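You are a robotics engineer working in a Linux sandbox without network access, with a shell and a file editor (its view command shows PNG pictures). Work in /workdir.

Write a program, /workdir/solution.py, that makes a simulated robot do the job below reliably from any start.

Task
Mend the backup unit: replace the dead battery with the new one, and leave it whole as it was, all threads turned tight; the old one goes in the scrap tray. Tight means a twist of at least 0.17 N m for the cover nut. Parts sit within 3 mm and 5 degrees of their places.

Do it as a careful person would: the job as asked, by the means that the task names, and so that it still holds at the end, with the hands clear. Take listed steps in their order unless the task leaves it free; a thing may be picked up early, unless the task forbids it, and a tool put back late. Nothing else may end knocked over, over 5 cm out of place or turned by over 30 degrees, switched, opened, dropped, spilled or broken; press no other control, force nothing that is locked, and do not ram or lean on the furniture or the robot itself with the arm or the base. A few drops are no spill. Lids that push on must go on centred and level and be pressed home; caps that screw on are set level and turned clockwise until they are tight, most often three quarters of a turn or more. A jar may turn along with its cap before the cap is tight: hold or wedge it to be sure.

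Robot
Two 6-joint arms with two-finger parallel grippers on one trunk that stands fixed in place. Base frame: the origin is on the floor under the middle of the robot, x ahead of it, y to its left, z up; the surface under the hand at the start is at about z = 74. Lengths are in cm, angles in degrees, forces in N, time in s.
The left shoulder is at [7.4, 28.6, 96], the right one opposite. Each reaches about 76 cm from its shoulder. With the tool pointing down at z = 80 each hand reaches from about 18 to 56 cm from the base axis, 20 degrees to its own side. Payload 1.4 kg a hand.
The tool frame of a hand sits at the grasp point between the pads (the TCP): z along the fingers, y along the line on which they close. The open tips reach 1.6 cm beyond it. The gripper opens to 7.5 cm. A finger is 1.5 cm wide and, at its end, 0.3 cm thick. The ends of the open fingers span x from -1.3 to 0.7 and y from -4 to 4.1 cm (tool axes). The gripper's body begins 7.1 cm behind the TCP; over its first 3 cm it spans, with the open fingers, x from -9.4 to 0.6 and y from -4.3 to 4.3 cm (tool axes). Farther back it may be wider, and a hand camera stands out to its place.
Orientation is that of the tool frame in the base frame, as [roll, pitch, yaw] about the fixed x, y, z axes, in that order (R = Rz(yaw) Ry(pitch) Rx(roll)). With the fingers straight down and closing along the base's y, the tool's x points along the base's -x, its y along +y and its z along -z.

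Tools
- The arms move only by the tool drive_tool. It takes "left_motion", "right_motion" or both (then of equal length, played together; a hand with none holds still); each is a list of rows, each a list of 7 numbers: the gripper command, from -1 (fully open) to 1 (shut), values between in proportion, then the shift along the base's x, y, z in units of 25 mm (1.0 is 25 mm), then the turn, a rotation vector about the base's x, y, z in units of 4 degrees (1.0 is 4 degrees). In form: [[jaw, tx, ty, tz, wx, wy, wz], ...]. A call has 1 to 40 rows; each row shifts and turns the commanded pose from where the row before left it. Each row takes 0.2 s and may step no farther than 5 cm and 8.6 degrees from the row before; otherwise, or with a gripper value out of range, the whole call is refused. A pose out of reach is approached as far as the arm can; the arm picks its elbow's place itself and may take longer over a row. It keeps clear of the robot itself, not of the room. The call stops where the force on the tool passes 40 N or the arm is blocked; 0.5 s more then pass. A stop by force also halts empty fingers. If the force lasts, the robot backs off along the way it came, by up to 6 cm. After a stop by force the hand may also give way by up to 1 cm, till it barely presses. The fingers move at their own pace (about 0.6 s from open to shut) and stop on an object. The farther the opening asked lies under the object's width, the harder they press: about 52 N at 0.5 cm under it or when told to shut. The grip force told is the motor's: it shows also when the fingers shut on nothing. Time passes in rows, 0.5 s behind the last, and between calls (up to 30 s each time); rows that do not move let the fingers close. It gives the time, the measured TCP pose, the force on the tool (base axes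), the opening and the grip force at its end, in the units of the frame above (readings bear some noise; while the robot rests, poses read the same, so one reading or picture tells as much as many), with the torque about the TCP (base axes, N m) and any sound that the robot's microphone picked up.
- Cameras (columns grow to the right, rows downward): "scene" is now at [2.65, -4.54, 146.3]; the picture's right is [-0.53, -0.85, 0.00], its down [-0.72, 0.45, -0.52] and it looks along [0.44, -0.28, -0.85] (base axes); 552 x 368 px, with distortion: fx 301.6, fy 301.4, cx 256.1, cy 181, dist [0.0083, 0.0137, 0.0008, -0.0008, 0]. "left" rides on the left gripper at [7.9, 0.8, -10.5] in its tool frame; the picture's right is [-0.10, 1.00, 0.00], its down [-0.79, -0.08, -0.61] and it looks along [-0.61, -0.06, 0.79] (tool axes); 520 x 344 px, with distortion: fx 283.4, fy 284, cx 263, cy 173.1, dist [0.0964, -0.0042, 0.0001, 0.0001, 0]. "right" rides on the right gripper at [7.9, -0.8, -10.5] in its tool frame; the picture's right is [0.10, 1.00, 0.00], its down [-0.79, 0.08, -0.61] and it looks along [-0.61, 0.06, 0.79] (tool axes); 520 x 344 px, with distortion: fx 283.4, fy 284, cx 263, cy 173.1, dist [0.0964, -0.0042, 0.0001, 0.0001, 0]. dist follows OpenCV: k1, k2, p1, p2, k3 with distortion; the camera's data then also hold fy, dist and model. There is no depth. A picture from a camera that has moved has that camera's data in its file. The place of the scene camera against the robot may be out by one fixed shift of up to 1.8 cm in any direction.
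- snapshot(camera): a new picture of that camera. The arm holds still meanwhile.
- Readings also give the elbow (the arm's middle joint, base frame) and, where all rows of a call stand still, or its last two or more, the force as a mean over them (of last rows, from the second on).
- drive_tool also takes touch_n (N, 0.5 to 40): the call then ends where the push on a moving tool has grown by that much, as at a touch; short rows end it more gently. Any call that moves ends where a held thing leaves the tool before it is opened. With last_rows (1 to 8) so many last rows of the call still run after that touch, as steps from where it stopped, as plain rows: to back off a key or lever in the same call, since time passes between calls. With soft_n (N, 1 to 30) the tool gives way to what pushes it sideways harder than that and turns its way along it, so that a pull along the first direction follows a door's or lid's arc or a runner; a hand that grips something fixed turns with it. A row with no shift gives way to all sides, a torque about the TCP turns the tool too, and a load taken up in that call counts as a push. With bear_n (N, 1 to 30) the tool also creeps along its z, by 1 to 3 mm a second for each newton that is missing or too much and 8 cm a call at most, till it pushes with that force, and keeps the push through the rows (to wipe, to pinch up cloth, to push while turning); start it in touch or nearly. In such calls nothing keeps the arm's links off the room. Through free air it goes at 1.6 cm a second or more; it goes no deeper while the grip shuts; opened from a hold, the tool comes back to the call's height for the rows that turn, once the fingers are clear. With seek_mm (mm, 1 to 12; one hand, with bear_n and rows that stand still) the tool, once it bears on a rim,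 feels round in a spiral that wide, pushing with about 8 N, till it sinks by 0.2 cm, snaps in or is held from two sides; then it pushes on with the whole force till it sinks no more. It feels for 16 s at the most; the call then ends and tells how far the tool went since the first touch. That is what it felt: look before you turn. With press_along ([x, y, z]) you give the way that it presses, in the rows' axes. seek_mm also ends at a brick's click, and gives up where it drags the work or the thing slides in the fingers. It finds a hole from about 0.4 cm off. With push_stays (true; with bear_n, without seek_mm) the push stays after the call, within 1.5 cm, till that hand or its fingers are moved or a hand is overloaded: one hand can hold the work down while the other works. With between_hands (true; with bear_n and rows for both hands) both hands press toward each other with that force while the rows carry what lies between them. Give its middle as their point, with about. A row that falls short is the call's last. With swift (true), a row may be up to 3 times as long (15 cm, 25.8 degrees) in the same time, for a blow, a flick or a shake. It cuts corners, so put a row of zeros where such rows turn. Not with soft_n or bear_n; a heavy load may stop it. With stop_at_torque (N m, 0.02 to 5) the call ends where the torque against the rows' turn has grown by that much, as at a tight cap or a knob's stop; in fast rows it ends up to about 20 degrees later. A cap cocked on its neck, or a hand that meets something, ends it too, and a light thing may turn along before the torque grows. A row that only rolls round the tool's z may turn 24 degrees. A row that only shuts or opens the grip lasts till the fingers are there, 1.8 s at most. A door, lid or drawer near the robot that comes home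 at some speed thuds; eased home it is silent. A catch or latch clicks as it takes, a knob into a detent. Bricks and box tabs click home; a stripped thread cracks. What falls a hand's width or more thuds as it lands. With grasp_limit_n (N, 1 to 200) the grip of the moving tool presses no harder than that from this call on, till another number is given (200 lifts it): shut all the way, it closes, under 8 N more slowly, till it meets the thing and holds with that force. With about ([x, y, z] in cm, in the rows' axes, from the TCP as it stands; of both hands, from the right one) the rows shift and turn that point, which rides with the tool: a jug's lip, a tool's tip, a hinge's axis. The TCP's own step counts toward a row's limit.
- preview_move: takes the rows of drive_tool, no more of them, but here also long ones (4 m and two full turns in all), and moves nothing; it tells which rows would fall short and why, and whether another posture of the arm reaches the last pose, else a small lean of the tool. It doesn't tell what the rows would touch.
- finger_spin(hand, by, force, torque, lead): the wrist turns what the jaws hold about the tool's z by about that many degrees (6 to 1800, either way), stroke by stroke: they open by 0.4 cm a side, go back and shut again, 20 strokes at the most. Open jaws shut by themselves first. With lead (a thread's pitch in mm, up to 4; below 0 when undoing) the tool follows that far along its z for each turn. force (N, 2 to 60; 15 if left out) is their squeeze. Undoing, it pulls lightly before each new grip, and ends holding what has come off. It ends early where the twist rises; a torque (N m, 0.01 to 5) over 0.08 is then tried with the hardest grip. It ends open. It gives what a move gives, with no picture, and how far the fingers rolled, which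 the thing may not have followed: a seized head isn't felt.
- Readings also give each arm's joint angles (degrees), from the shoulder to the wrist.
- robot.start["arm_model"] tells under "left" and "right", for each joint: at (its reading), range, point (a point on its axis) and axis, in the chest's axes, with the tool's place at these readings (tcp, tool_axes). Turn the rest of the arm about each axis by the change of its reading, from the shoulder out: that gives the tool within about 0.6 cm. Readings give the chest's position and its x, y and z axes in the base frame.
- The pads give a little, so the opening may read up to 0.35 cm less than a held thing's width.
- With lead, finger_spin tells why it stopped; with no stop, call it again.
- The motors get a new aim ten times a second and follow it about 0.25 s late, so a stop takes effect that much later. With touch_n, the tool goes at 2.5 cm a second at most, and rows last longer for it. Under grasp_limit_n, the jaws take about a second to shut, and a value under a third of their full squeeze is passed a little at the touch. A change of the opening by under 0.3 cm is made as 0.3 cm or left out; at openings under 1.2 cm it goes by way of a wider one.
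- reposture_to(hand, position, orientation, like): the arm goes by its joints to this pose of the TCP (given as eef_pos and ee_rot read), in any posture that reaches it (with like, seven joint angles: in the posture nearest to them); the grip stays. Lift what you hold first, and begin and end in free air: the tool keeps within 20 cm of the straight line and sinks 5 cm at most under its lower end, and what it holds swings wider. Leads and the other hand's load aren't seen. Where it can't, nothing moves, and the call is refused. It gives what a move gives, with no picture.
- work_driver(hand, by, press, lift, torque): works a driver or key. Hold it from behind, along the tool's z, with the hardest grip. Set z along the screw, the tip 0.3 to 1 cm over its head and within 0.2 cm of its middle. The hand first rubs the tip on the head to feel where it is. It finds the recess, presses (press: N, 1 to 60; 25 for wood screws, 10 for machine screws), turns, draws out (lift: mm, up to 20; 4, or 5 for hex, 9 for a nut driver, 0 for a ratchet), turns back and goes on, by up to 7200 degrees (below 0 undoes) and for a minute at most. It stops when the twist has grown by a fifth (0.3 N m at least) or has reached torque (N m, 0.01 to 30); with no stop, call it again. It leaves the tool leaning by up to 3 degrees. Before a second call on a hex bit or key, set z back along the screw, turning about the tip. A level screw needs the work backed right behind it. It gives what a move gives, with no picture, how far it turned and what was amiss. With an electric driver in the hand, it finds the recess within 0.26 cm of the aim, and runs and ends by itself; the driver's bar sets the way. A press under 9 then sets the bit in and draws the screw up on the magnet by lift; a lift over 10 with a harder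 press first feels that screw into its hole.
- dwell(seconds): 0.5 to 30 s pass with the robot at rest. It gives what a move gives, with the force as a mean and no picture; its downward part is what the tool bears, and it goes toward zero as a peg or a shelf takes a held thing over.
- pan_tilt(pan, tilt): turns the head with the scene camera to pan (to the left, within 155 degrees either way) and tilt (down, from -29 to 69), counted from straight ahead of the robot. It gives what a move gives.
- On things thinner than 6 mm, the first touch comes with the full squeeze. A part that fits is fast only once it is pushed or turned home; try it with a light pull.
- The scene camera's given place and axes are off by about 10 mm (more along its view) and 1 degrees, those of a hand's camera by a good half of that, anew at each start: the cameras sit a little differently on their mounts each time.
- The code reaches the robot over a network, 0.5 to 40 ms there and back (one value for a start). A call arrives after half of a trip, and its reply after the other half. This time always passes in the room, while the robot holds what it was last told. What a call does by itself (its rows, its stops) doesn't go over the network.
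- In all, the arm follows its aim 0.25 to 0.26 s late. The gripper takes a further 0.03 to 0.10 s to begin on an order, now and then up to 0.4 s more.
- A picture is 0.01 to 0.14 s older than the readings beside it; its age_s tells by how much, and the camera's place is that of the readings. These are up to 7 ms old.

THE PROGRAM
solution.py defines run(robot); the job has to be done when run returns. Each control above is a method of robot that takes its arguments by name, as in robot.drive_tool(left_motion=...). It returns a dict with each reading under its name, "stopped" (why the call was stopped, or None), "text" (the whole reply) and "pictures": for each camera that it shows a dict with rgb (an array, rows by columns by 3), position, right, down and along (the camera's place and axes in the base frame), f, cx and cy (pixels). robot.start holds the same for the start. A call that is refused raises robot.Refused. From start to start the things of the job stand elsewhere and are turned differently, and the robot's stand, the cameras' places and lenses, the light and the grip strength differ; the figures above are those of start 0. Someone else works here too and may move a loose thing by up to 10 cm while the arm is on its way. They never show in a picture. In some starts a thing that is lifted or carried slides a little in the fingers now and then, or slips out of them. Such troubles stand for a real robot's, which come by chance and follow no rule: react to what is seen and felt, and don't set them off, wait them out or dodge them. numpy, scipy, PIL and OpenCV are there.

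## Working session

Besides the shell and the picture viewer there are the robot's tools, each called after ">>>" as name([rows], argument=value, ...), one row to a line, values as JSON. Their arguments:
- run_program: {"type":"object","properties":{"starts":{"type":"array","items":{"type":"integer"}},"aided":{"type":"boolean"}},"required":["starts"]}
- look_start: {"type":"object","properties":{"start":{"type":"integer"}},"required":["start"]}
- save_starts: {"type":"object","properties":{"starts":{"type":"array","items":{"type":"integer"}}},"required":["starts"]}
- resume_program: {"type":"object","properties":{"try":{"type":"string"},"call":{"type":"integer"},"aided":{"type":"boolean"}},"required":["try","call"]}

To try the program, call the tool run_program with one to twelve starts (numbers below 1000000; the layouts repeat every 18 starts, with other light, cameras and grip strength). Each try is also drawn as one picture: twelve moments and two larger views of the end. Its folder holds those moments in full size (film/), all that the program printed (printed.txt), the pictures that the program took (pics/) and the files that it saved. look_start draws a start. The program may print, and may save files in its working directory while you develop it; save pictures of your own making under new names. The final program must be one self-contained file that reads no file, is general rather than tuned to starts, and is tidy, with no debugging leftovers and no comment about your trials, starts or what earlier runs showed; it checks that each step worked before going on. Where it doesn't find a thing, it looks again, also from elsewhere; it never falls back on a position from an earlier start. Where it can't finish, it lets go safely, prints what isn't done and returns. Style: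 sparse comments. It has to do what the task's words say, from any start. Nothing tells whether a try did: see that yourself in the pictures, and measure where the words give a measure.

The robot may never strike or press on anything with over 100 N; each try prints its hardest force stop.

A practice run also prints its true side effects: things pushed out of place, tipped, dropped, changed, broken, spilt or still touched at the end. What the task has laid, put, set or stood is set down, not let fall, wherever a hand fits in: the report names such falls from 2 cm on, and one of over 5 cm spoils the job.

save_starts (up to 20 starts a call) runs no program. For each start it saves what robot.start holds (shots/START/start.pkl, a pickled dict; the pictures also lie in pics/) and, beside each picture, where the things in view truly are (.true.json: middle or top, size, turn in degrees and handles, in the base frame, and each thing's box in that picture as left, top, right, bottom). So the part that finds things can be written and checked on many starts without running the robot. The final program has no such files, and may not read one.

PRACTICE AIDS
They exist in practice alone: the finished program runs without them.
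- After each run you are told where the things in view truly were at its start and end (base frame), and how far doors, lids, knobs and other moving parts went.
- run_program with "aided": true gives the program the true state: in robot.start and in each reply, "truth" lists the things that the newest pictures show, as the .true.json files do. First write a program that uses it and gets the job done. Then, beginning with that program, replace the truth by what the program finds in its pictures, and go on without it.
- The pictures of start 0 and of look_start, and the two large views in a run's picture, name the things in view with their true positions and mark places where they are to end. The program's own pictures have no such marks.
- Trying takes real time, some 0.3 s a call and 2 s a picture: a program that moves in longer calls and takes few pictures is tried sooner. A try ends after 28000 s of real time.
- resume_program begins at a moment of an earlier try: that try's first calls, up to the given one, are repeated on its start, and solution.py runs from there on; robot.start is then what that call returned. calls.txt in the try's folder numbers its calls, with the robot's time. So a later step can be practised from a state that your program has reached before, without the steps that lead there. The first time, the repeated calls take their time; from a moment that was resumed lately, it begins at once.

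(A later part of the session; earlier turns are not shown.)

```bash
cd /workdir && cat src/h_bench.py && cat src/g_plan.py
```

```text
# ---------------------------------------------------------------- moving about the bench and looking

HOME = np.array([-55.0, -5, 92, 75, 90, 0])


class Bench:
    """What is known of the things, and how the arms move among them and look at them."""

    def __init__(self, robot):
        self.link = Link(robot)
        self.arms = [Arm(self.link, name) for name in ('left', 'right')]
        self.case, self.tray = Thing('backup unit', CASE), Thing('scrap tray', TRAY)
        self.nuts = [make_nut(f'{side} nut', stud) for side, stud in zip(('left', 'right'), STUDS)]
        self.cover, self.bar, self.bridge = make_cover(), make_bar(), make_bridge()
        self.dead, self.new = make_battery('dead battery', DEAD), make_battery('new battery', NEW)
        for part in (*self.nuts, self.cover, self.bar, self.bridge, self.dead):
            part.inside = True
        self.things = [self.case, self.tray, *self.nuts, self.cover, self.bar, self.bridge, self.dead, self.new]
        self.bare, self.clutter = heights([]) > 0, heights([])
        self.head_error = np.zeros(3)

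    def lying(self, *without):
        without += tuple(arm.load for arm in self.arms)
        return [thing for thing in self.things if thing.T is not None and thing not in without]

    def placed(self, *without):
        return [(thing.shape, thing.T) for thing in self.lying(*without)]

    def terrain(self, *without, claims=()):
        return Terrain(self.bare, self.clutter, self.placed(*without), claims)

    def obstacles(self):
        return grown(np.maximum(heights(self.placed()), self.clutter), 2)

    def note(self, thing, T):
        """Takes a measured pose as the thing's, set level on what carries it."""
        if thing is self.case or thing.inside:
            U = T @ inv(thing.seat)
            self.case.T = standing(*apply(U, [0, 0, 6])[:2], yaw_of(U))
            for part in self.things:
                if part.inside:
                    part.T = self.case.T @ part.seat
        else:
            thing.T = raised(levelled(T @ inv(thing.rest)), 0.4 * (thing is self.dead)) @ thing.rest

    def shape_of(self, thing):
        """The thing's shape; for the unit, with what can be seen of the parts in it."""
        if thing is not self.case:
            return thing.shape
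        shape = SHELL if self.cover.inside else CASE
        for part in self.nuts if self.cover.inside else self.things:
            if part.inside:
                shape = shape.plus(part.shape, part.seat[:3, 3])
        return shape

    def travel(self, arm, q):
        """Goes up as far as needed, across and down to the joint angles q."""
        layer, points, u = self.obstacles(), arm.points(), np.linspace(0, 1, 30)[:, None]
        for _ in range(3):
            out, back = rising(arm.side, arm.q), rising(arm.side, q)
            for i, j in sorted(itertools.product(range(len(out)), repeat=2), key=lambda k: k[0] + k[1] + 0.1 * max(k)):
                if clearance(layer, fk(arm.side, out[i] + u * (back[j] - out[i])), points).min() > 2.5:
                    break
            else:
                raise Trouble(f'the {arm.name} arm has no free way')
            arrived = arm.follow(paced(arm.side, [*out[:i + 1], *back[j::-1]]))
            log('travel', arm.name, i, j, q.round(), 'miss', arm.q - q)  #DEV
            self.check_load(arm)
            if arrived:
                return
        raise Trouble(f'the {arm.name} arm is held up')

    def check_load(self, arm):
        thing = arm.load
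        if thing and arm.width < 0.5:
            thing.T = levelled(arm.T @ inv(arm.hold.T)) @ thing.rest
            arm.load, arm.weight = None, 0.0
            raise Elsewhere(thing)

    def withdraw(self, *arms):
        for arm in arms:
            if np.abs(arm.q - HOME).max() > 8:
                self.travel(arm, HOME)

    def swing(self, arm, T):
        if arm.room(T) < 1:
            raise Trouble(f'the {arm.name} arm does not reach')
        self.withdraw(*(other for other in self.arms if other is not arm))
        self.travel(arm, ik(arm.side, T))

    def viewpoints(self, arm, point, distance, count):
        """Tool poses, as unlike as may be, from which the hand's camera shows the point."""
        yaw, lean, d = combos(np.arange(-180, 180, 15), np.arange(-20, 51, 10), distance + np.arange(0, 30, 3))
        R = down(yaw, lean)
        T = pose(R, point - d[:, None] * (R @ [-0.25, 0, 0.97]))
        q = ik(arm.side, T)
        good = (slack(q) > 10) & (q[:, 0] < 50) & (q[:, 0] > -110) & (norm(T[:, :2, 3] - shoulder(arm.side)[:2]) > 18)
        good[good] = clearance(self.obstacles(), T[good], arm.points()) > 4
        if not good.any():
            return []
        good &= d <= d[good].min() + 7
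        T, q = T[good], q[good] * [1, 1, 1, 1, 1, 0.6]
        chosen = [np.argmin(d[good] + np.abs(lean[good] - 10) / 5 + np.abs(q[:, 4:] - [90, 0]).sum(1) / 8)]
        while len(chosen) < min(count, len(q)):
            chosen.append(norm(q[:, None] - q[chosen]).min(1).argmax())
        return list(T[chosen])

    def nearest(self, point):
        return sorted(self.arms, key=lambda arm: norm(point[:2] - shoulder(arm.side)[:2]))

    def glance(self, pan=None):
        """A picture of the scene camera, with the arms in it marked."""
        if pan is not None:
            self.link.call('pan_tilt', pan=float(pan), tilt=55.0)
        view = View(self.link.call('snapshot', camera='scene')['pictures']['scene'])
        view.camera[:3, 3] -= self.head_error
        view.hide(solid for arm in self.arms for solid in arm.links())
        keep_view(view, 'scene', self.link.readings)  #DEV
        return view

    def loads(self):
        return [(arm.load.shape, arm.T @ inv(arm.hold.T)) for arm in self.arms if arm.load]

    def see(self, thing, view):
        """Measures a thing near its known pose. Gives the pose as the arm that looks must take it."""
        if thing.inside:
            return self.see(self.case, view) @ thing.seat
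        shape, others = self.shape_of(thing), self.loads()
        others += [(t.shape, t.T) for t in self.lying(thing) if not (t.inside and thing is self.case)]
        frame = pose(p=apply(thing.T, shape.blocks().mean((0, 1))))
        for spread in ((0.4, 0.4, 0.2, 0.6, 0.6, 1.5), (1.5, 1.5, 0.3, 0.8, 0.8, 5)):
            match = view.track(shape, thing.T, spread, others, frame)
            likeness = view.likeness(shape, match.T, others)
            log('see', thing.name, spread[0], 'fit', match.fit, match.count, 'like', likeness, gap(thing.T, match.T), 'err', error(thing.name, match.T, thing.shape))  #DEV
            keep_track(view, self, 'see', thing, thing.T, spread, others, frame, match)  #DEV
            if match.fit > (0.6 if spread[0] < 1 else 0.45) and match.count > 25 and likeness > 0.4:
                self.note(thing, match.T)
                return match.T
        raise Elsewhere(thing)

    def spot(self, thing, view, centre, radius):
        """Searches a picture for a thing that lies on the table."""
        avoid = [t.T[:3, 3] for t in self.lying(thing) if not t.inside and t is not self.tray]
        yaws = [0] if thing.shape is NUT else range(0, 360, 8)
        T, score = view.search(self.shape_of(thing), centre, radius, thing.rest, yaws, avoid)
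        log('spot', thing.name, score, T is not None and (T[:3, 3], yaw_of(T).round()), 'err', T is not None and error(thing.name, T, thing.shape))  #DEV
        if score > 0.5:
            self.note(thing, T)
        return score > 0.5

    def inspect(self, thing, arms=None):
        """Goes to measure a thing from near by."""
        for arm in arms or self.nearest(thing.T[:3, 3]):
            for T in self.viewpoints(arm, thing.T[:3, 3] + 3 * UP, 12, 1):
                self.swing(arm, T)
                return self.see(thing, arm.look())
        raise Trouble(f'no hand can look at the {thing.name}')

    def find(self, thing, centres, radius):
        """Searches round the centres, from the head and then from the hands."""
        if thing.shape is not NUT:
            self.withdraw(*self.arms)
            if self.spot(thing, self.glance(bearing(centres[0])), centres[0], radius):
                return
        for k, centre in itertools.product(range(3), centres):
            for arm in sorted(self.nearest(centre), key=lambda arm: arm.load is not None)[:1 + k]:
                for T in self.viewpoints(arm, np.r_[centre[:2], TABLE], 22, 3)[k:k + 1]:
                    self.swing(arm, T)
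                    if self.spot(thing, arm.look(), centre, radius):
                        return
        raise Trouble(f'the {thing.name} is not found')

    def persist(self, action, *arguments):
        """Does something, trying again after a setback and looking for what has been moved."""
        for tries_left in range(5, -1, -1):
            try:
                return action(*arguments)
            except Trouble as trouble:
                log('TROUBLE', trouble)  #DEV
                if not tries_left:
                    raise
                if isinstance(trouble, Elsewhere):
                    self.find(trouble.thing, [trouble.thing.T[:3, 3]], 15)

    def calibrate(self, arm, first):
        """Finds the errors of the arm's joint readings from pictures of the closed unit."""
        middle, seen = pose(p=COVER_TOP * UP), []
        known = np.r_[self.case.T[:2, 3], yaw_of(self.case.T)]

        def misfit(x):
            misses = [untwist(inv(standing(*x[6:]) @ middle) @ fk(arm.side, raw + x[:6]) @ T @ middle) for raw, T in seen]
            misses = (misses / np.repeat([0.15, 0.4], 3)).ravel()
            # The errors turn the hand by degrees, but shift the fingertips little.
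            tips = np.mean([gap(fk(arm.side, raw), fk(arm.side, raw + x[:6]))[:3] for raw, _ in seen], 0)
            return np.r_[misses / (1 + misses ** 2 / 4) ** 0.25, x[:6] / 3, tips / 0.15, (x[6:] - known) / (10 if first else 0.3)]

        for T in self.viewpoints(arm, apply(self.case.T, COVER_TOP * UP), 7, 9):
            self.swing(arm, T)
            view = arm.look()
            spread = (0.6, 0.6, 0.3, 1, 1, 1.5) if seen else (1.5, 1.5, 0.4, 3, 3, 3)
            match = view.track(CLOSED, self.case.T, spread, frame=pose(p=arm.T[:3, 3]))
            log('calibration view', match.fit, gap(self.case.T, match.T))  #DEV
            keep_track(view, self, 'cal', self.case, self.case.T, spread, [], pose(p=arm.T[:3, 3]), match)  #DEV
            if match.fit > 0.7:
                seen.append((arm.raw, inv(arm.T) @ view.track(CLOSED, match.T, (0.3, 0.3, 0.3, 2, 2, 2)).T))
                x = least_squares(misfit, np.r_[arm.offset, known]).x
                arm.offset = x[:6]
                if first:
                    self.note(self.case, standing(*x[6:]))
                log('offset', x, 'rms', np.sqrt((misfit(x)[:-12].reshape(-1, 6) ** 2).mean(0)), 'err', error('backup unit', standing(*x[6:]), CASE))  #DEV
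            if len(seen) == (6 if first else 4):
                break
        if first and len(seen) < 3:
            raise Elsewhere(self.case)

    def survey(self):
        pan = self.link.readings['head pan, tilt'][0]
        before = self.glance(pan)
        for arm in self.arms:
            arm.find_mount()
            arm.restart()
            self.travel(arm, HOME)
            arm.find_mount()
            arm.grip(7.5)
        view = self.glance().filled(before)
        ahead = rz(pan) @ [55, 0, 0]
        if not self.spot(self.case, view, ahead, 40):
            self.find(self.case, [rz(pan + turn) @ [50, 0, 0] for turn in (25, 0, -25, 50, -50)], 25)
        seen_from_head = self.case.T
        missing = [t for t in (self.new, self.tray) if not self.spot(t, view, (ahead + self.case.T[:3, 3]) / 2, 55)]
        self.bare, self.clutter = bare_ground(view, self.placed())
        for thing in missing:
            self.find(thing, self.hiding_places(view), 20)
        for arm in self.nearest(self.case.T[:3, 3]):
            self.persist(self.calibrate, arm, not any(a.offset.any() for a in self.arms))
        self.head_error = seen_from_head[:3, 3] - self.case.T[:3, 3]
        log('head error', self.head_error)  #DEV
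        view.camera[:3, 3] -= self.head_error
        for thing in (self.tray, self.new):
            if thing not in missing:
                thing.T = pose(p=-self.head_error) @ thing.T
            self.persist(self.inspect, thing)
        self.bare, self.clutter = bare_ground(view, self.placed())

    def hiding_places(self, view):
        """Points near the known things round which the head has seen no bare table, nearest first."""
        points = np.transpose(combos(np.arange(0, 76, 15.0), np.arange(-75, 76, 15.0), [TABLE]))
        known = np.array([thing.T[:3, 3] for thing in self.lying()])
        far = norm(points[:, None] - known).min(1) + 30 * view.shows(view.project(apply(inv(view.camera), points)))
        return points[np.argsort(far + 30 * self.bare[cells(points)])[:8]]


# ---------------------------------------------------------------- planning

HOVER = 4.0


class Leg:
    """One carry: which arm takes the thing how, and where it puts it."""

    def __init__(self, arm, grip, start, target, final, cost):
        self.arm, self.grip, self.start, self.target, self.final, self.cost = arm, grip, start, target, final, cost

    def claim(self, thing):
        """Points that the hand and the thing take up at either end."""
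        points = np.vstack([apply(self.grip.T, hand_with_fingers(self.grip.opening)), thing.points])
        return np.vstack([apply(self.start, points), apply(self.target, points)])


class Terrain:
    """What a hand that moves one thing has to keep clear of, and where the thing may be put."""

    def __init__(self, bare, clutter, placed, claims=()):
        built = heights(placed)
        layer = np.maximum(built, clutter)
        self.wide, self.tight = grown(layer, 1.5), grown(layer, 0.5)
        self.bare = bare & (built == 0)
        self.ceiling = np.full(layer.shape, 50, 'f4')
        for P in claims:
            np.minimum.at(self.ceiling, cells(P), P[:, 2] - TABLE)
        self.ceiling = -grown(-self.ceiling, 2.5)

    def effort(self, arm, T, opening, lift, inside=False):
        """The cost of each tool pose T; infinite where it or the lift from it is out of reach or blocked."""
        room = np.minimum(arm.room(T), arm.room(raised(T, lift)))
        cost = np.where(room > 3, 25 / np.maximum(room, 3), np.inf)
        k = np.flatnonzero(room > 3)
        clear = clearance(self.wide, T[k], HAND)
        cost[k] += np.where(clear > 0.9, 1 / np.maximum(clear, 0.9), np.inf)
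        if not inside:
            cost[k[clearance(self.tight, T[k], finger_points(opening + 1)) < 0.1]] = np.inf
        return cost

    def spots(self, thing):
        """Poses in which the thing can lie on bare table, and their costs."""
        corners = apply(thing.rest, thing.shape.blocks().reshape(-1, 3))
        low, high = corners.min(0), corners.max(0)
        x, y = combos(*(np.linspace(a, b, int((b - a) / 2) + 2) for a, b in zip(low[:2], high[:2])))
        margin = depth_in(self.bare & (self.ceiling > high[2] + 1))
        i, j = 3 * np.array(np.nonzero(margin[:156:3, ::3] > 1.8))
        k, yaw = combos(np.arange(len(i)), np.arange(0, 360, 15))
        T = standing(XS[i[k]], YS[j[k]], yaw)
        least = margin[cells(apply(T.astype('f4'), np.c_[x, y, 0 * x]))].min(1)
        return T[least > 1.8] @ thing.rest, 6 / least[least > 1.8].clip(0, 6)


def tray_spots(tray):
    x, y, yaw = combos(np.arange(-4, 4.1), np.arange(-6, 6.1), np.arange(0, 360, 10))
    T = standing(x, y, yaw, 0.4)
    margin = ([7.2, 9.2] - np.abs(apply(T, DEAD.blocks()[0])[..., :2])).min((1, 2))
    return tray @ T[margin > 1], 4 / margin[margin > 1]


def plan_route(arms, terrain, thing, goals, goal_costs, seated=None, relay=True, held=None):
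    """The cheapest carries that bring the thing to one of the goals, by way of the table if need be.

    A goal in the unit comes with the terrain `seated`. With held = (arm, grip) the thing is in that hand."""
    def efforts(ways, places, within):
        lift, inside = thing.lift if within else HOVER, bool(within)
        return np.array([(within or terrain).effort(arm, places @ grip.T, grip.opening, lift, inside)
                         for arm, grip in ways])

    ways = [(arm, grip) for arm in arms for grip in thing.grips]
    extra = np.array([grip.cost for _, grip in ways])
    first, first_cost = ([held], np.zeros(1)) if held else (ways, efforts(ways, thing.T[None], thing.inside and terrain)[:, 0] + extra)
    first, first_cost = list(itertools.compress(first, first_cost < np.inf)), first_cost[first_cost < np.inf, None]
    if not first or not len(goals):
        return []
    cost = first_cost + efforts(first, goals, seated) + goal_costs
    i, goal = np.unravel_index(cost.argmin(), cost.shape)
    best, least = [Leg(*first[i], thing.T, goals[goal], True, cost[i, goal])], cost[i, goal]
    if relay and least > 7:
        spots, spot_costs = terrain.spots(thing)
        if len(spots):
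            table, first_table = efforts(ways, spots, False), efforts(first, spots, False)
            ends, onward, stages = goals, efforts(ways, goals, seated) + goal_costs, []
            for _ in range(2):
                total = table + (onward.min(1) + extra + 3)[:, None]
                stages.insert(0, (total.argmin(0), onward.argmin(1), ends))
                value = total.min(0) + spot_costs
                cost = first_cost + first_table + value
                i, spot = np.unravel_index(cost.argmin(), cost.shape)
                if cost[i, spot] < least:
                    least = cost[i, spot]
                    best = [Leg(*first[i], thing.T, spots[spot], False, least)]
                    for way_at, end_of, places in stages:
                        way = way_at[spot]
                        spot = end_of[way]
                        best.append(Leg(*ways[way], best[-1].target, places[spot], places is goals, least))
                ends, onward = spots, table + value
    return best if least < np.inf else []


def dragged(T, point, move):
    """Where standing poses T get to when that point of each is dragged by move."""
    for _ in range(8):
        r = (T[:, :3, :3] @ point)[:, :2]
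        arm = np.c_[-r[:, 1], r[:, 0]]
        turn = (arm * move).sum(1) / 8 / (8 + (r * r).sum(1))
        x, y = (T[:, :2, 3] + move / 8 - turn[:, None] * arm).T
        T = standing(x, y, yaw_of(T) + np.degrees(turn))
    return T


def plan_drag(arms, terrain, without, battery):
    """A sweep of the shut fingers against one corner that brings a battery better within reach."""
    def ease(T):
        rooms = np.array([a.room(T @ g.T) - 2 * g.cost for a in arms for g in battery.grips if g.lean > 35])
        return rooms.max(0).clip(-99, 16)

    best, least = None, -ease(battery.T[None])[0] - 0.5
    margin = depth_in(without.bare)
    for arm, corner in itertools.product(arms, DEAD.blocks()[0, ::2]):
        place = apply(battery.T, corner)
        turn, lean, roll, z, side, length = combos(np.arange(-50, 51, 10), (40, 50, 56, 62, 68, 74), (-90, -45, 0, 45, 90),
                                                   (3.6, 4.4), (-1, 1), (3, 4.5, 6))
        yaw = bearing(place - shoulder(arm.side)) + turn
        R, ahead, across = down(yaw, lean) @ rz(roll), rz(yaw)[:, :, 0], side[:, None] * rz(yaw)[:, :, 1]
        flank = (apply(pose(R), [[0.6, 0.6, 0], [0.6, -0.6, 0], [-1.7, 0, 0]]) * across[:, None]).sum(2).max(1)
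        start = pose(R, place + z[:, None] * UP + 0.2 * ahead - (flank[:, None] + 1.3) * across)
        move = length[:, None] * unit(across - 0.4 * ahead)
        end = pose(p=1.3 * across + move) @ start
        cost = terrain.effort(arm, start, 0, HOVER) + without.effort(arm, end, 0, HOVER) + 9 * (flank > 1.1)
        k = np.flatnonzero(cost < np.inf)
        if not len(k):
            continue
        cost = cost[k] + without.effort(arm, pose(R[k], (start + end)[k, :3, 3] / 2), 0, HOVER)
        after = dragged(np.repeat(battery.T[None], len(k), 0), corner, move[k, :2])
        cost = 0.2 * cost - ease(after) + 99 * (margin[cells(apply(after, DEAD.blocks()[0]))].min(1) < 0.7)
        if cost.min() < least + 2:
            i = cost.argmin()
            best, least = (arm, start[k[i]], end[k[i]], after[i]), cost[i] - 2
    return best


class Stroke:
    """How an arm works a nut: its grip, and the tool's yaws at either end of a stroke."""

    def __init__(self, arm, grip, low, high, cost):
        self.arm, self.grip, self.low, self.high, self.cost = arm, grip, low, high, cost

    def path(self, axis, start, end, step):
        yaws = start + (end - start) * eased(abs(end - start) / step)
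        return ik(self.arm.side, axis @ pose(rz(yaws)) @ self.grip.T)


def plan_stroke(ways, terrain, nut, seat):
    found, yaws = [], np.arange(-360, 360, 5)
    for arm, grip in ways:
        T = seat @ pose(rz(yaws)) @ grip.T
        good = np.isfinite(terrain.effort(arm, T, grip.opening, nut.lift, True)) & (arm.room(T) > 8)
        good &= ik(arm.side, T)[:, 2] > 42
        runs = np.split(np.arange(len(yaws)), np.flatnonzero(~good))
        run = max((r[good[r]] for r in runs), key=len)
        if len(run) > 8:
            trim = max(0, len(run) - 43) // 2
            low, high = yaws[run[trim]], yaws[run[-1 - trim]]
            found.append(Stroke(arm, grip, low, high, 600 / (high - low) + abs(grip.lean - 15) / 20))
    if not found:
        raise Trouble(f'no arm can turn the {nut.name}')
    return min(found, key=lambda s: s.cost)
```

```bash
cd /workdir && cat src/i_job.py && cat src/d_parts.py
```

```text
# ---------------------------------------------------------------- handling the parts

SEARCH = [(0, 0)] * 3 + [r * rz(137.5 * k)[:2, 0] for k, r in enumerate(0.07 * np.sqrt(np.arange(2, 18)))]


class Job(Bench):
    def holder(self, thing):
        return next((arm for arm in self.arms if arm.load is thing), None)

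    def gauge(self, arm, view):
        """Measures how the load lies in the hand."""
        self.check_load(arm)
        thing, supposed = arm.load, arm.T @ inv(arm.hold.T)
        spread = (0.25, 0.06, 0.25, 0.7, 2.5, 1)
        match = view.track(thing.shape, supposed, spread, self.placed(), arm.T)
        log('gauge', thing.name, 'fit', match.fit, match.count, 'in tool', untwist(inv(arm.T) @ match.T @ arm.hold.T), 'width', arm.width)  #DEV
        keep_track(view, self, 'gauge', thing, supposed, spread, self.placed(), arm.T, match)  #DEV
        if match.fit > 0.4:
            arm.hold.T = inv(match.T) @ arm.T

    def reach(self, thing, arm, grip):
        """Brings the open fingers round the thing; gives its measured pose."""
        arm.grip(grip.opening)
        self.swing(arm, raised(thing.T @ grip.T, HOVER))
        seen = self.see(thing, arm.look())
        if thing.shape is NUT and not thing.inside:
            seen = pose(arm.T[:3, :3] @ grip.T[:3, :3].T, seen[:3, 3])
        T = seen @ grip.T
        if min(arm.room(T), arm.room(raised(T, HOVER))) < 1:
            raise Trouble(f'the {thing.name} is out of reach')
        if norm(gap(arm.T, T)[:2]) > 0.3:
            arm.line(raised(T, HOVER - 0.5))
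        arm.line(T, step=1)
        for _ in range(2):
            if 0.15 < norm(gap(arm.T, T)[:3]) < 0.6:
                arm.nudge(T)
        log('reach', thing.name, gap(arm.T, T))  #DEV
        if norm(gap(arm.T, T)[:3]) > 0.6:
            arm.line(raised(T, HOVER))
            raise Trouble(f'the fingers are held off the {thing.name}')
        return seen

    def close(self, thing, arm, grip, force=200):
        arm.grip(0, grasp_limit_n=force)
        if abs(arm.width - grip.width) > 0.4:
            log('bad width', arm.width)  #DEV
            arm.grip(grip.opening)
            arm.line(raised(arm.T, HOVER))
            raise Trouble(f'the {thing.name} was missed')

    def take(self, thing, arm, grip):
        seen = self.reach(thing, arm, grip)
        self.close(thing, arm, grip)
        self.lift(thing, arm, grip, seen)

    def lift(self, thing, arm, grip, seen):
        height = thing.lift if thing.inside else HOVER
        arm.load, arm.hold, arm.weight, thing.inside = thing, copy.copy(grip), thing.weight, False
        above = raised(seen @ grip.T, height)
        arm.line(above, step=0.8, free=False)
        log('lift', thing.name, gap(arm.T, above), arm.reading('contact_force'))  #DEV
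        self.gauge(arm, arm.look())

    def let_go(self, arm, height):
        thing, grip = arm.load, arm.hold
        thing.T, thing.claims = arm.T @ inv(grip.T), []
        arm.load, arm.weight = None, 0.0
        arm.relax()
        arm.grip(grip.opening)
        arm.line(raised(arm.T, height), step=1)

    def put(self, arm, target, on=None):
        """Sets the load down at the target, which rides on the thing `on` if there is one."""
        thing = arm.load
        self.swing(arm, raised(target @ arm.hold.T, HOVER))
        view = arm.look()
        self.gauge(arm, view)
        if on:
            place = inv(on.T) @ target
            self.see(on, view)
            target = on.T @ place
        T = target @ arm.hold.T
        if min(arm.room(T), arm.room(raised(T, HOVER))) < 0.5:
            raise Trouble(f'the place for the {thing.name} is out of reach')
        arm.line(raised(T, 0.7), step=1)
        for depth in np.arange(0.2, 3, 0.6):
            arm.line(raised(T, -depth), step=0.3, push=2 + thing.weight / 2)
            log('put', thing.name, depth, gap(T, arm.T), arm.reading('contact_force'))  #DEV
            if arm.T[2, 3] > T[2, 3] - depth:
                break
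        self.check_load(arm)
        self.let_go(arm, HOVER)
        self.note(thing, thing.T)
        self.see(thing, arm.look())

    def insert(self, arm, turn=0.0):
        """Brings the load into its guides in the unit; gives the pose of its seat."""
        thing, spin = arm.load, pose(rz(turn))
        self.swing(arm, raised(self.case.T @ thing.seat @ spin @ arm.hold.T, thing.lift))
        seat = self.case.T @ thing.seat @ spin
        point = inv(arm.hold.T)[:3, 3]

        def over(height, shift=(0, 0)):
            return pose(p=[*shift, height]) @ seat @ arm.hold.T

        def offset():
            return gap(seat, arm.T @ inv(arm.hold.T))

        def entered():
            return offset()[2] < thing.entry - 0.35

        drift = np.zeros(2)
        for k, shift in enumerate(SEARCH):
            for height in (None, 0.7) if k == 0 else (0.7,) if k % 3 == 0 else ():
                if height:
                    arm.line(over(thing.entry + height), step=1)
                view = arm.look()
                self.gauge(arm, view)
                if thing is not self.cover:
                    seat = self.see(self.case, view) @ thing.seat @ spin
                if min(arm.room(over(0)), arm.room(over(thing.entry + 1))) < 0.5:
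                    raise Trouble(f'the seat of the {thing.name} is out of reach')
            arm.line(over(thing.entry + 0.7, shift))
            for _ in range(4):
                arm.nudge(over(thing.entry + 0.35, shift), point)
                if norm(offset()[:2] - shift) < 0.05:
                    break
            log('above', thing.name, k, shift, offset())  #DEV
            arm.line(over(thing.entry - 0.5, shift - drift), step=0.25, push=1)
            log('landed', offset(), arm.reading('contact_force'))  #DEV
            if not entered():
                drift += 0.7 * (offset()[:2] - shift)
                ring = [r * rz(60 * i)[:2, 0] for i, r in enumerate([*np.linspace(0.05, 0.25, 12), 0.15, 0])]
                arm.follow(ik(arm.side, np.array([over(thing.entry - 0.4, shift + s) for s in ring])), push=1)
                log('rubbed', offset(), arm.reading('contact_force'))  #DEV
            self.check_load(arm)
            if entered():
                return pose(p=[*offset()[:2], 0]) @ seat
        arm.line(over(thing.lift))
        raise Trouble(f'the {thing.name} does not go in')

    def fit(self, arm):
        thing = arm.load
        seat = self.insert(arm)
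        T = seat @ arm.hold.T
        arm.line(raised(T, 0.2), step=0.4, push=1)
        for push in (3, 6, 11) if thing is self.bridge else (3, 6):
            arm.line(T, push=push + thing.weight / 2)
            log('press', thing.name, push, gap(T, arm.T), arm.reading('contact_force'))  #DEV
        self.check_load(arm)
        if arm.T[2, 3] > T[2, 3] + 0.3:
            arm.line(raised(T, thing.lift), step=1, free=False)
            raise Trouble(f'the {thing.name} does not go home')
        self.let_go(arm, HOVER)
        thing.inside = True
        self.note(self.case, self.case.T)
        self.check_seat(thing, arm.look())

    def check_seat(self, thing, view):
        seat = self.see(self.case, view) @ thing.seat
        match = view.track(thing.shape, seat, (0.3, 0.3, 0.3, 3, 3, 3), self.placed(thing))
        log('seat', thing.name, match.fit, untwist(inv(seat) @ match.T))  #DEV
        keep_track(view, self, 'seat', thing, seat, (0.3, 0.3, 0.3, 3, 3, 3), self.placed(thing), seat, match)  #DEV

    def plan(self, thing, goal, without=()):
        """A route to the goal: the unit, the tray or, with None, a spot on the table."""
        arm = self.holder(thing)
        claims = [claim for other in self.things if other is not thing for claim in other.claims]
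        for kept_free in (claims, []):
            terrain = self.terrain(thing, *without, claims=kept_free)
            if goal is self.case:
                goals, costs = (self.case.T @ thing.seat)[None], np.zeros(1)
            elif goal is self.tray:
                goals, costs = tray_spots(self.tray.T)
            else:
                goals, costs = terrain.spots(thing)
                costs = costs + norm(goals[:, :2, 3] - self.case.T[:2, 3]) / 30
            seated = goal is self.case and Terrain(self.bare, self.clutter, [(CASE, self.case.T)] + [
                (t.shape, t.T) for t in self.lying(thing, self.case) if not t.inside or thing is not self.new])
            route = plan_route(self.arms, terrain, thing, goals, costs, seated, goal is not None, arm and (arm, arm.hold))
            log('route', thing.name, show_route(route))  #DEV
            if route or not claims:
                break
        return route

    def carry(self, thing, leg, goal):
        if not self.holder(thing):
            self.take(thing, leg.arm, leg.grip)
        if leg.final and goal is self.case:
            self.fit(leg.arm)
        else:
            self.put(leg.arm, leg.target, goal if leg.final else None)

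    def move(self, thing, goal=None):
        for _ in range(6):
            route = self.plan(thing, goal)
            if route:
                self.carry(thing, route[0], goal)
                if route[0].final:
                    return
            elif thing is self.new and not self.holder(thing):
                self.drag()
            else:
                break
        raise Trouble(f'there is no way to move the {thing.name}')

    def drag(self):
        sweep = plan_drag(self.arms, self.terrain(), self.terrain(self.new), self.new)
        if not sweep:
            raise Trouble('the new battery is out of reach')
        arm, start, end, after = sweep
        log('drag', arm.name, start[:3, 3], end[:3, 3], ik(arm.side, start).round(), 'expect', after[:2, 3], yaw_of(after))  #DEV
        arm.grip(0)
        self.swing(arm, raised(start, HOVER))
        arm.line(start, step=1)
        arm.line(end, step=0.4, free=False)
        log('dragged', gap(end, arm.T))  #DEV
        arm.line(raised(pose(p=0.15 * gap(end, start)[:3]) @ end, HOVER), step=1)
        arm.grip(7.5)
        self.new.T = after
        self.inspect(self.new, [arm])

    def prepare(self):
        """Brings the new battery within one carry of the unit, and keeps room for the big moves."""
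        removed = (*self.nuts, self.cover, self.bar, self.bridge)
        for _ in range(10):
            route = self.plan(self.new, self.case)
            if self.holder(self.new) and len(route) < 2:
                self.move(self.new)
            elif len(route) > 1:
                self.carry(self.new, route[0], self.case)
            elif route := route or self.plan(self.new, self.case, removed):
                break
            else:
                self.drag()
        else:
            raise Trouble('the new battery is out of reach')
        self.new.claims = [leg.claim(self.new) for leg in route]
        for thing, goal, without in ((self.dead, self.tray, removed), (self.cover, None, self.nuts)):
            thing.claims = [leg.claim(thing) for leg in self.plan(thing, goal, without)]

    def unscrew(self, nut):
        if nut.inside:
            ways = itertools.product(self.arms, nut.grips)
            stroke = plan_stroke(ways, self.terrain(nut), nut, nut.T)
            arm, grip, low, high = stroke.arm, stroke.grip, stroke.low, stroke.high
            log('stroke', arm.name, grip.lean, low, high)  #DEV
            axis = self.reach(nut, arm, grip.turned(low))
            for k in range(1, 60):
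                self.close(nut, arm, grip, 40)
                start = arm.T[2, 3]
                arm.follow(stroke.path(axis, low, high, 12), push=-2.5, swift=True)
                end = axis @ pose(rz(high)) @ grip.T
                log('undo', k, gap(end, arm.T), arm.reading('contact_force'), arm.reading('torque'), arm.width)  #DEV
                if arm.T[2, 3] > start + 0.3 or k * (high - low) > 5 * 360:
                    arm.line(raised(end, 1), step=0.4, push=-1.5)
                    log('pull', gap(end, arm.T), arm.reading('contact_force'))  #DEV
                    if arm.T[2, 3] > end[2, 3] + 0.7:
                        break
                arm.relax()
                arm.grip(grip.opening)
                axis = raised(axis, PITCH * (high - low) / 360 * (k * (high - low) < 7 * 360))
                arm.follow(stroke.path(axis, high, low, 20), swift=True)
                log('back', gap(axis @ pose(rz(low)) @ grip.T, arm.T))  #DEV
            else:
                arm.line(raised(arm.T, HOVER))
                raise Trouble(f'the {nut.name} does not come off')
            self.lift(nut, arm, grip, axis @ pose(rz(high)))
        if self.holder(nut):
            self.move(nut)

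    def screw(self, nut):
        terrain, seat = self.terrain(nut), self.case.T @ nut.seat
        arm, yaws = self.holder(nut), np.arange(0, 360, 15)
        ways = [(arm, arm.hold)] if arm else list(itertools.product(self.arms, nut.grips))
        if not arm and not nut.inside:
            efforts = {way: terrain.effort(way[0], nut.T @ pose(rz(yaws)) @ way[1].T, way[1].opening, HOVER) for way in ways}
            ways = [way for way in ways if efforts[way].min() < np.inf]
        stroke = plan_stroke(ways, terrain, nut, seat)
        arm, grip, low, high = stroke.arm, stroke.grip, stroke.low, stroke.high
        log('stroke', arm.name, grip.lean, low, high)  #DEV
        if nut.inside:
            axis = self.reach(nut, arm, grip.turned(high))
        else:
            if not arm.load:
                nut.T = nut.T @ pose(rz(yaws[efforts[arm, grip].argmin()]))
                self.take(nut, arm, grip)
            axis = raised(self.insert(arm, high) @ pose(rz(-high)), 0.5)
            arm.load, arm.weight, nut.inside = None, 0.0, True
            self.note(self.case, self.case.T)
        for k in range(1, 60):
            self.close(nut, arm, grip, 30)
            through = arm.follow(stroke.path(axis, high, low, 12), push=2.5, swift=True, stop_at_torque=0.3)
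            log('do', k, through, gap(axis @ pose(rz(low)) @ grip.T, arm.T), arm.reading('contact_force'), arm.reading('torque'), arm.width)  #DEV
            yaw = low + (yaw_of(inv(axis) @ arm.T @ inv(grip.T)) - low + 30) % 360 - 30
            tight = abs(arm.reading('torque')[2]) > 0.3 or not through
            arm.relax()
            arm.grip(grip.opening)
            if tight:
                break
            axis = raised(axis, -PITCH * (high - low) / 360 * (k * (high - low) < 6.5 * 360))
            arm.follow(stroke.path(axis, yaw, high, 20), swift=True)
        arm.line(raised(arm.T, HOVER), step=1)
        self.check_seat(nut, arm.look())

    def steps(self):
        return [('find the things', self.survey),
                ('bring the new battery within reach', self.prepare),
                *((f'take off the {nut.name}', self.unscrew, nut) for nut in self.nuts),
                *((f'take off the {part.name}', self.move, part) for part in (self.cover, self.bar, self.bridge)),
                ('put the dead battery in the scrap tray', self.move, self.dead, self.tray),
                *((f'fit the {part.name}', self.move, part, self.case)
                  for part in (self.new, self.bridge, self.bar, self.cover)),
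                *((f'tighten the {nut.name}', self.screw, nut) for nut in self.nuts),
                ('clear the hands', self.withdraw, *self.arms)]


def run(robot):
    job = Job(robot)
    steps = job.steps()
    first = restore(job, globals())  #DEV
    for i, (_, *step) in enumerate(steps):
        if i < first: continue  #DEV
        checkpoint(job, i, _)  #DEV
        try:
            job.persist(*step)
        except (Trouble, robot.Refused) as trouble:
            print(f'Stopped: {trouble}. Not done: ' + '; '.join(name for name, *_ in steps[i:]) + '.')
            return
    print('The battery is replaced and the unit is closed.')
# ---------------------------------------------------------------- the parts
# The unit's frame: origin on the table under its middle, x along it, its label towards -y.

BEIGE, CREAM, WHITE, STEEL = (170, 172, 152), (218, 215, 170), (190, 190, 185), (150, 150, 150)
GREY, DARK, BLACK, HOLE = (75, 75, 78), (45, 45, 48), (38, 38, 38), (10, 10, 10)
ORANGE, RED, YELLOW, BLUE = (200, 115, 40), (150, 40, 40), (175, 150, 25), (45, 55, 105)
GREEN, BOARD, CASING = (60, 140, 80), (25, 55, 35), (44, 44, 44)
STUDS = [(-7.2, -3.1), (7.2, -3.1)]
STUD_TOP, COVER_TOP, PITCH = 9.9, 8.8, 0.08


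def case_shape():
    s = Shape(step=0.4)
    for k, (x, y) in zip((-1, 1), STUDS):
        s.box((-10, 10), (6.5 * k, 6.23 * k), (0.5, 4), GREY).box((10 * k, 9.73 * k), (-6.5, 6.5), (0.5, 4), GREY)
        s.cylinder(x, y, 0.25, (0.8, 7.5), GREY, 0).cylinder(x, y, 0.25, (7.5, STUD_TOP), STEEL, 0.5)
        for y, out in ((-4.42, -1), (0.02, 1)):
            s.box((4.93 * k, 5.26 * k), (y + 0.33 * out, y - 1.2 * out), (0.8, 2.9), DARK, step=0.3)
            s.box((3.73 * k, 5.26 * k), (y + 0.33 * out, y), (0.8, 2.9), DARK, step=0.3)
        s.box((1.8 * k, 1.57 * k), (1.9, 3.3), (1.3, 5), WHITE, step=0.25)
        s.box((-1.8, 1.8), (2.6 + 0.7 * k, 2.6 + 0.47 * k), (1.3, 5), WHITE, step=0.25)
    s.box((-10, 10), (-6.5, 6.5), (0.5, 0.8), GREY, weight=0).box((-8.8, 8.8), (0.58, 5.65), (1.26, 1.3), BOARD)
    s.box((-8.5, -4.52), (1.6, 5.2), (1.3, 3.77), GREY)
    s.box((-7.56, -5.45), (1.33, 5.48), (1.3, 4), YELLOW, 0.3, step=0.3)
    for x, y in ((5, 4.4), (6.6, 4.4), (8, 2.4)):
        s.cylinder(x, y, 0.58, (1.3, 3.12), BLUE, step=0.3)
    return s


def cover_shape():
    s = Shape((0, 0, 4), 0.4).box((-10, 10), (-6.5, 6.5), (4, COVER_TOP), BEIGE)
    printed = (COVER_TOP, COVER_TOP + 0.01)
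    for x in -8 + 0.801 * np.arange(20):
        s.box((x, x + 0.28), (2.83, 5.42), printed, BLACK, step=0.6)
    s.box((-3.51, 3.51), (-5.3, -2.29), printed, CREAM)
    return s.box((-3.16, 3.16), (-0.77, 0.77), (8.86, 10.96), BLACK, 0.2, step=0.25)


def nut_shape():
    s = Shape(step=0.2).cylinder(0, 0, 1.2, (0.42, 1.58), BLACK).cylinder(0, 0, 0.75, (0, 0.42), BLACK, 0)
    return s.cylinder(0, 0, 0.28, (1.58, 1.59), HOLE, step=0.15)


def bar_shape():
    s = Shape((0, -3.1, 6)).box((-8.2, 8.2), (-4.02, -2.18), (6.02, 6.45), ORANGE)
    for x, y in STUDS:
        s.cylinder(x, y, 0.33, (6.45, 6.46), BLACK, step=0.15)
    return s.box((-2.8, 2.8), (-3.81, -2.39), (6.45, 8.38), ORANGE, 0.15)


def bridge_shape():
    s = Shape((0, 2.6, 4.2), 0.25).box((-1.8, 1.8), (1.8, 3.4), (5.08, 8.17), RED, 0.15)
    s.box((-1.2, 1.2), (2.5, 2.7), (4.2, 5.08), YELLOW, weight=0)
    return s.box((-1.2, 1.2), (-0.1, 1.8), (6.5, 6.9), RED).box((-4.2, 4.2), (-1.41, -0.1), (6.5, 6.9), RED)


def battery_shape(label, half_width):
    s = Shape().box((-4.85, 4.85), (-2.15, 2.15), (0, 5.2), CASING)
    s.box((-half_width, half_width), (-1.73, 0.33), (5.2, 5.21), label)
    s.box((2.85, 4.3), (0.8, 2), (5.2, 5.3), RED)
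    for x in (-3.57, 3.57):
        s.box((x - 0.32, x + 0.32), (1, 1.9), (5.54, 5.58), STEEL, weight=0.5)
    s.box((-4.32, 4.32), (-2.16, -2.15), (0.77, 3.07), WHITE)
    return s.box((-4.32, 4.32), (-2.16, -2.15), (3.07, 4.24), GREEN)


def tray_shape():
    s = Shape(step=0.5).box((-7.5, 7.5), (-9.5, 9.5), (0, 0.4), RED, weight=0)
    for k in (-1, 1):
        s.box((-7.5, 7.5), (9.5 * k, 9.2 * k), (0, 3.5), RED).box((7.5 * k, 7.2 * k), (-9.5, 9.5), (0, 3.5), RED)
    return s


CASE, COVER, NUT, BAR, BRIDGE = case_shape(), cover_shape(), nut_shape(), bar_shape(), bridge_shape()
DEAD, NEW, TRAY = battery_shape(ORANGE, 1.6), battery_shape(GREEN, 2.05), tray_shape()
SHELL = Shape(step=0.4).box((-10, 10), (-6.5, 6.5), (0.5, 4), GREY).plus(COVER, (0, 0, 4))
CLOSED = SHELL.plus(NUT, (*STUDS[0], COVER_TOP)).plus(NUT, (*STUDS[1], COVER_TOP))


class Grip:
    """The tool's pose on a part."""

    def __init__(self, point, yaw, lean, width, cost=0.0):
        self.T, self.lean = pose(down(yaw, lean), point), lean
        self.width, self.opening = width, min(width + 2.2, 7.5)
        self.cost = cost + abs(lean - 8) / 25

    def turned(self, angle):
        grip = copy.copy(self)
        grip.T = pose(rz(angle)) @ self.T
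        return grip


class Thing:
    def __init__(self, name, shape, weight=0.0, seat=(0, 0, 0), grips=(), lift=0.0, entry=0.0, rest=np.eye(4)):
        self.name, self.shape, self.weight, self.grips = name, shape, weight, list(grips)
        self.seat, self.rest = pose(p=seat), rest  # its pose in the unit, and when lying on a table
        self.lift, self.entry = lift, entry  # heights over the seat: clear of its guides, meeting them
        self.T, self.inside, self.claims = None, False, []
        corners = shape.blocks().reshape(-1, 3)
        low, high = corners.min(0), corners.max(0)
        self.points = np.transpose(combos(*np.linspace(low, high, 7).T[:2], [low[2]]))


def make_nut(name, stud):
    grips = [Grip((0, 0, 2.05), 0, lean, 2.3) for lean in (0, 8, 15, 22, 30, 38)]
    return Thing(name, NUT, 0.1, (*stud, COVER_TOP), grips, lift=4, entry=STUD_TOP - COVER_TOP)


def make_cover():
    leans = range(-8, 41, 8)
    grips = [Grip((0, 0, 6.75), yaw, lean, 1.55) for yaw in (0, 180) for lean in leans]
    grips += [Grip((0, 0, 6.6), yaw, lean, 6.3, cost=2) for yaw in (90, 270) for lean in leans]
    return Thing('cover', COVER, 2.0, (0, 0, 4), grips, lift=7, entry=1.4)


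def make_bar():
    leans = range(-8, 41, 8)
    grips = [Grip((0, 0, 2.6), yaw, lean, 1.35) for yaw in (0, 180) for lean in leans]
    grips += [Grip((0, 0, 2.5), yaw, lean, 5.6, cost=2) for yaw in (90, 270) for lean in leans]
    return Thing('clamp bar', BAR, 0.3, (0, -3.1, 6), grips, lift=5.2, entry=STUD_TOP - 6)


def make_bridge():
    grips = [Grip((0, 0, 3.6), yaw, lean, 3.55) for yaw in (90, 270) for lean in range(-24, 41, 8)]
    return Thing('contact bridge', BRIDGE, 0.3, (0, 2.6, 4.2), grips, lift=4, entry=0.8,
                 rest=pose(rx(30), (0, 0, 0.05)))


def make_battery(name, shape):
    grips = [Grip((x, 0, 4.4), yaw, lean, 4.3, abs(x) / 2)
             for x in (-3, -1.5, 0, 1.5, 3) for yaw in (0, 180) for lean in (-8, 0, 10, 20, 30, 40, 48, 55, 60)]
    return Thing(name, shape, 5.5, (0, -2.2, 0.8), grips, lift=6, entry=2.1)
```

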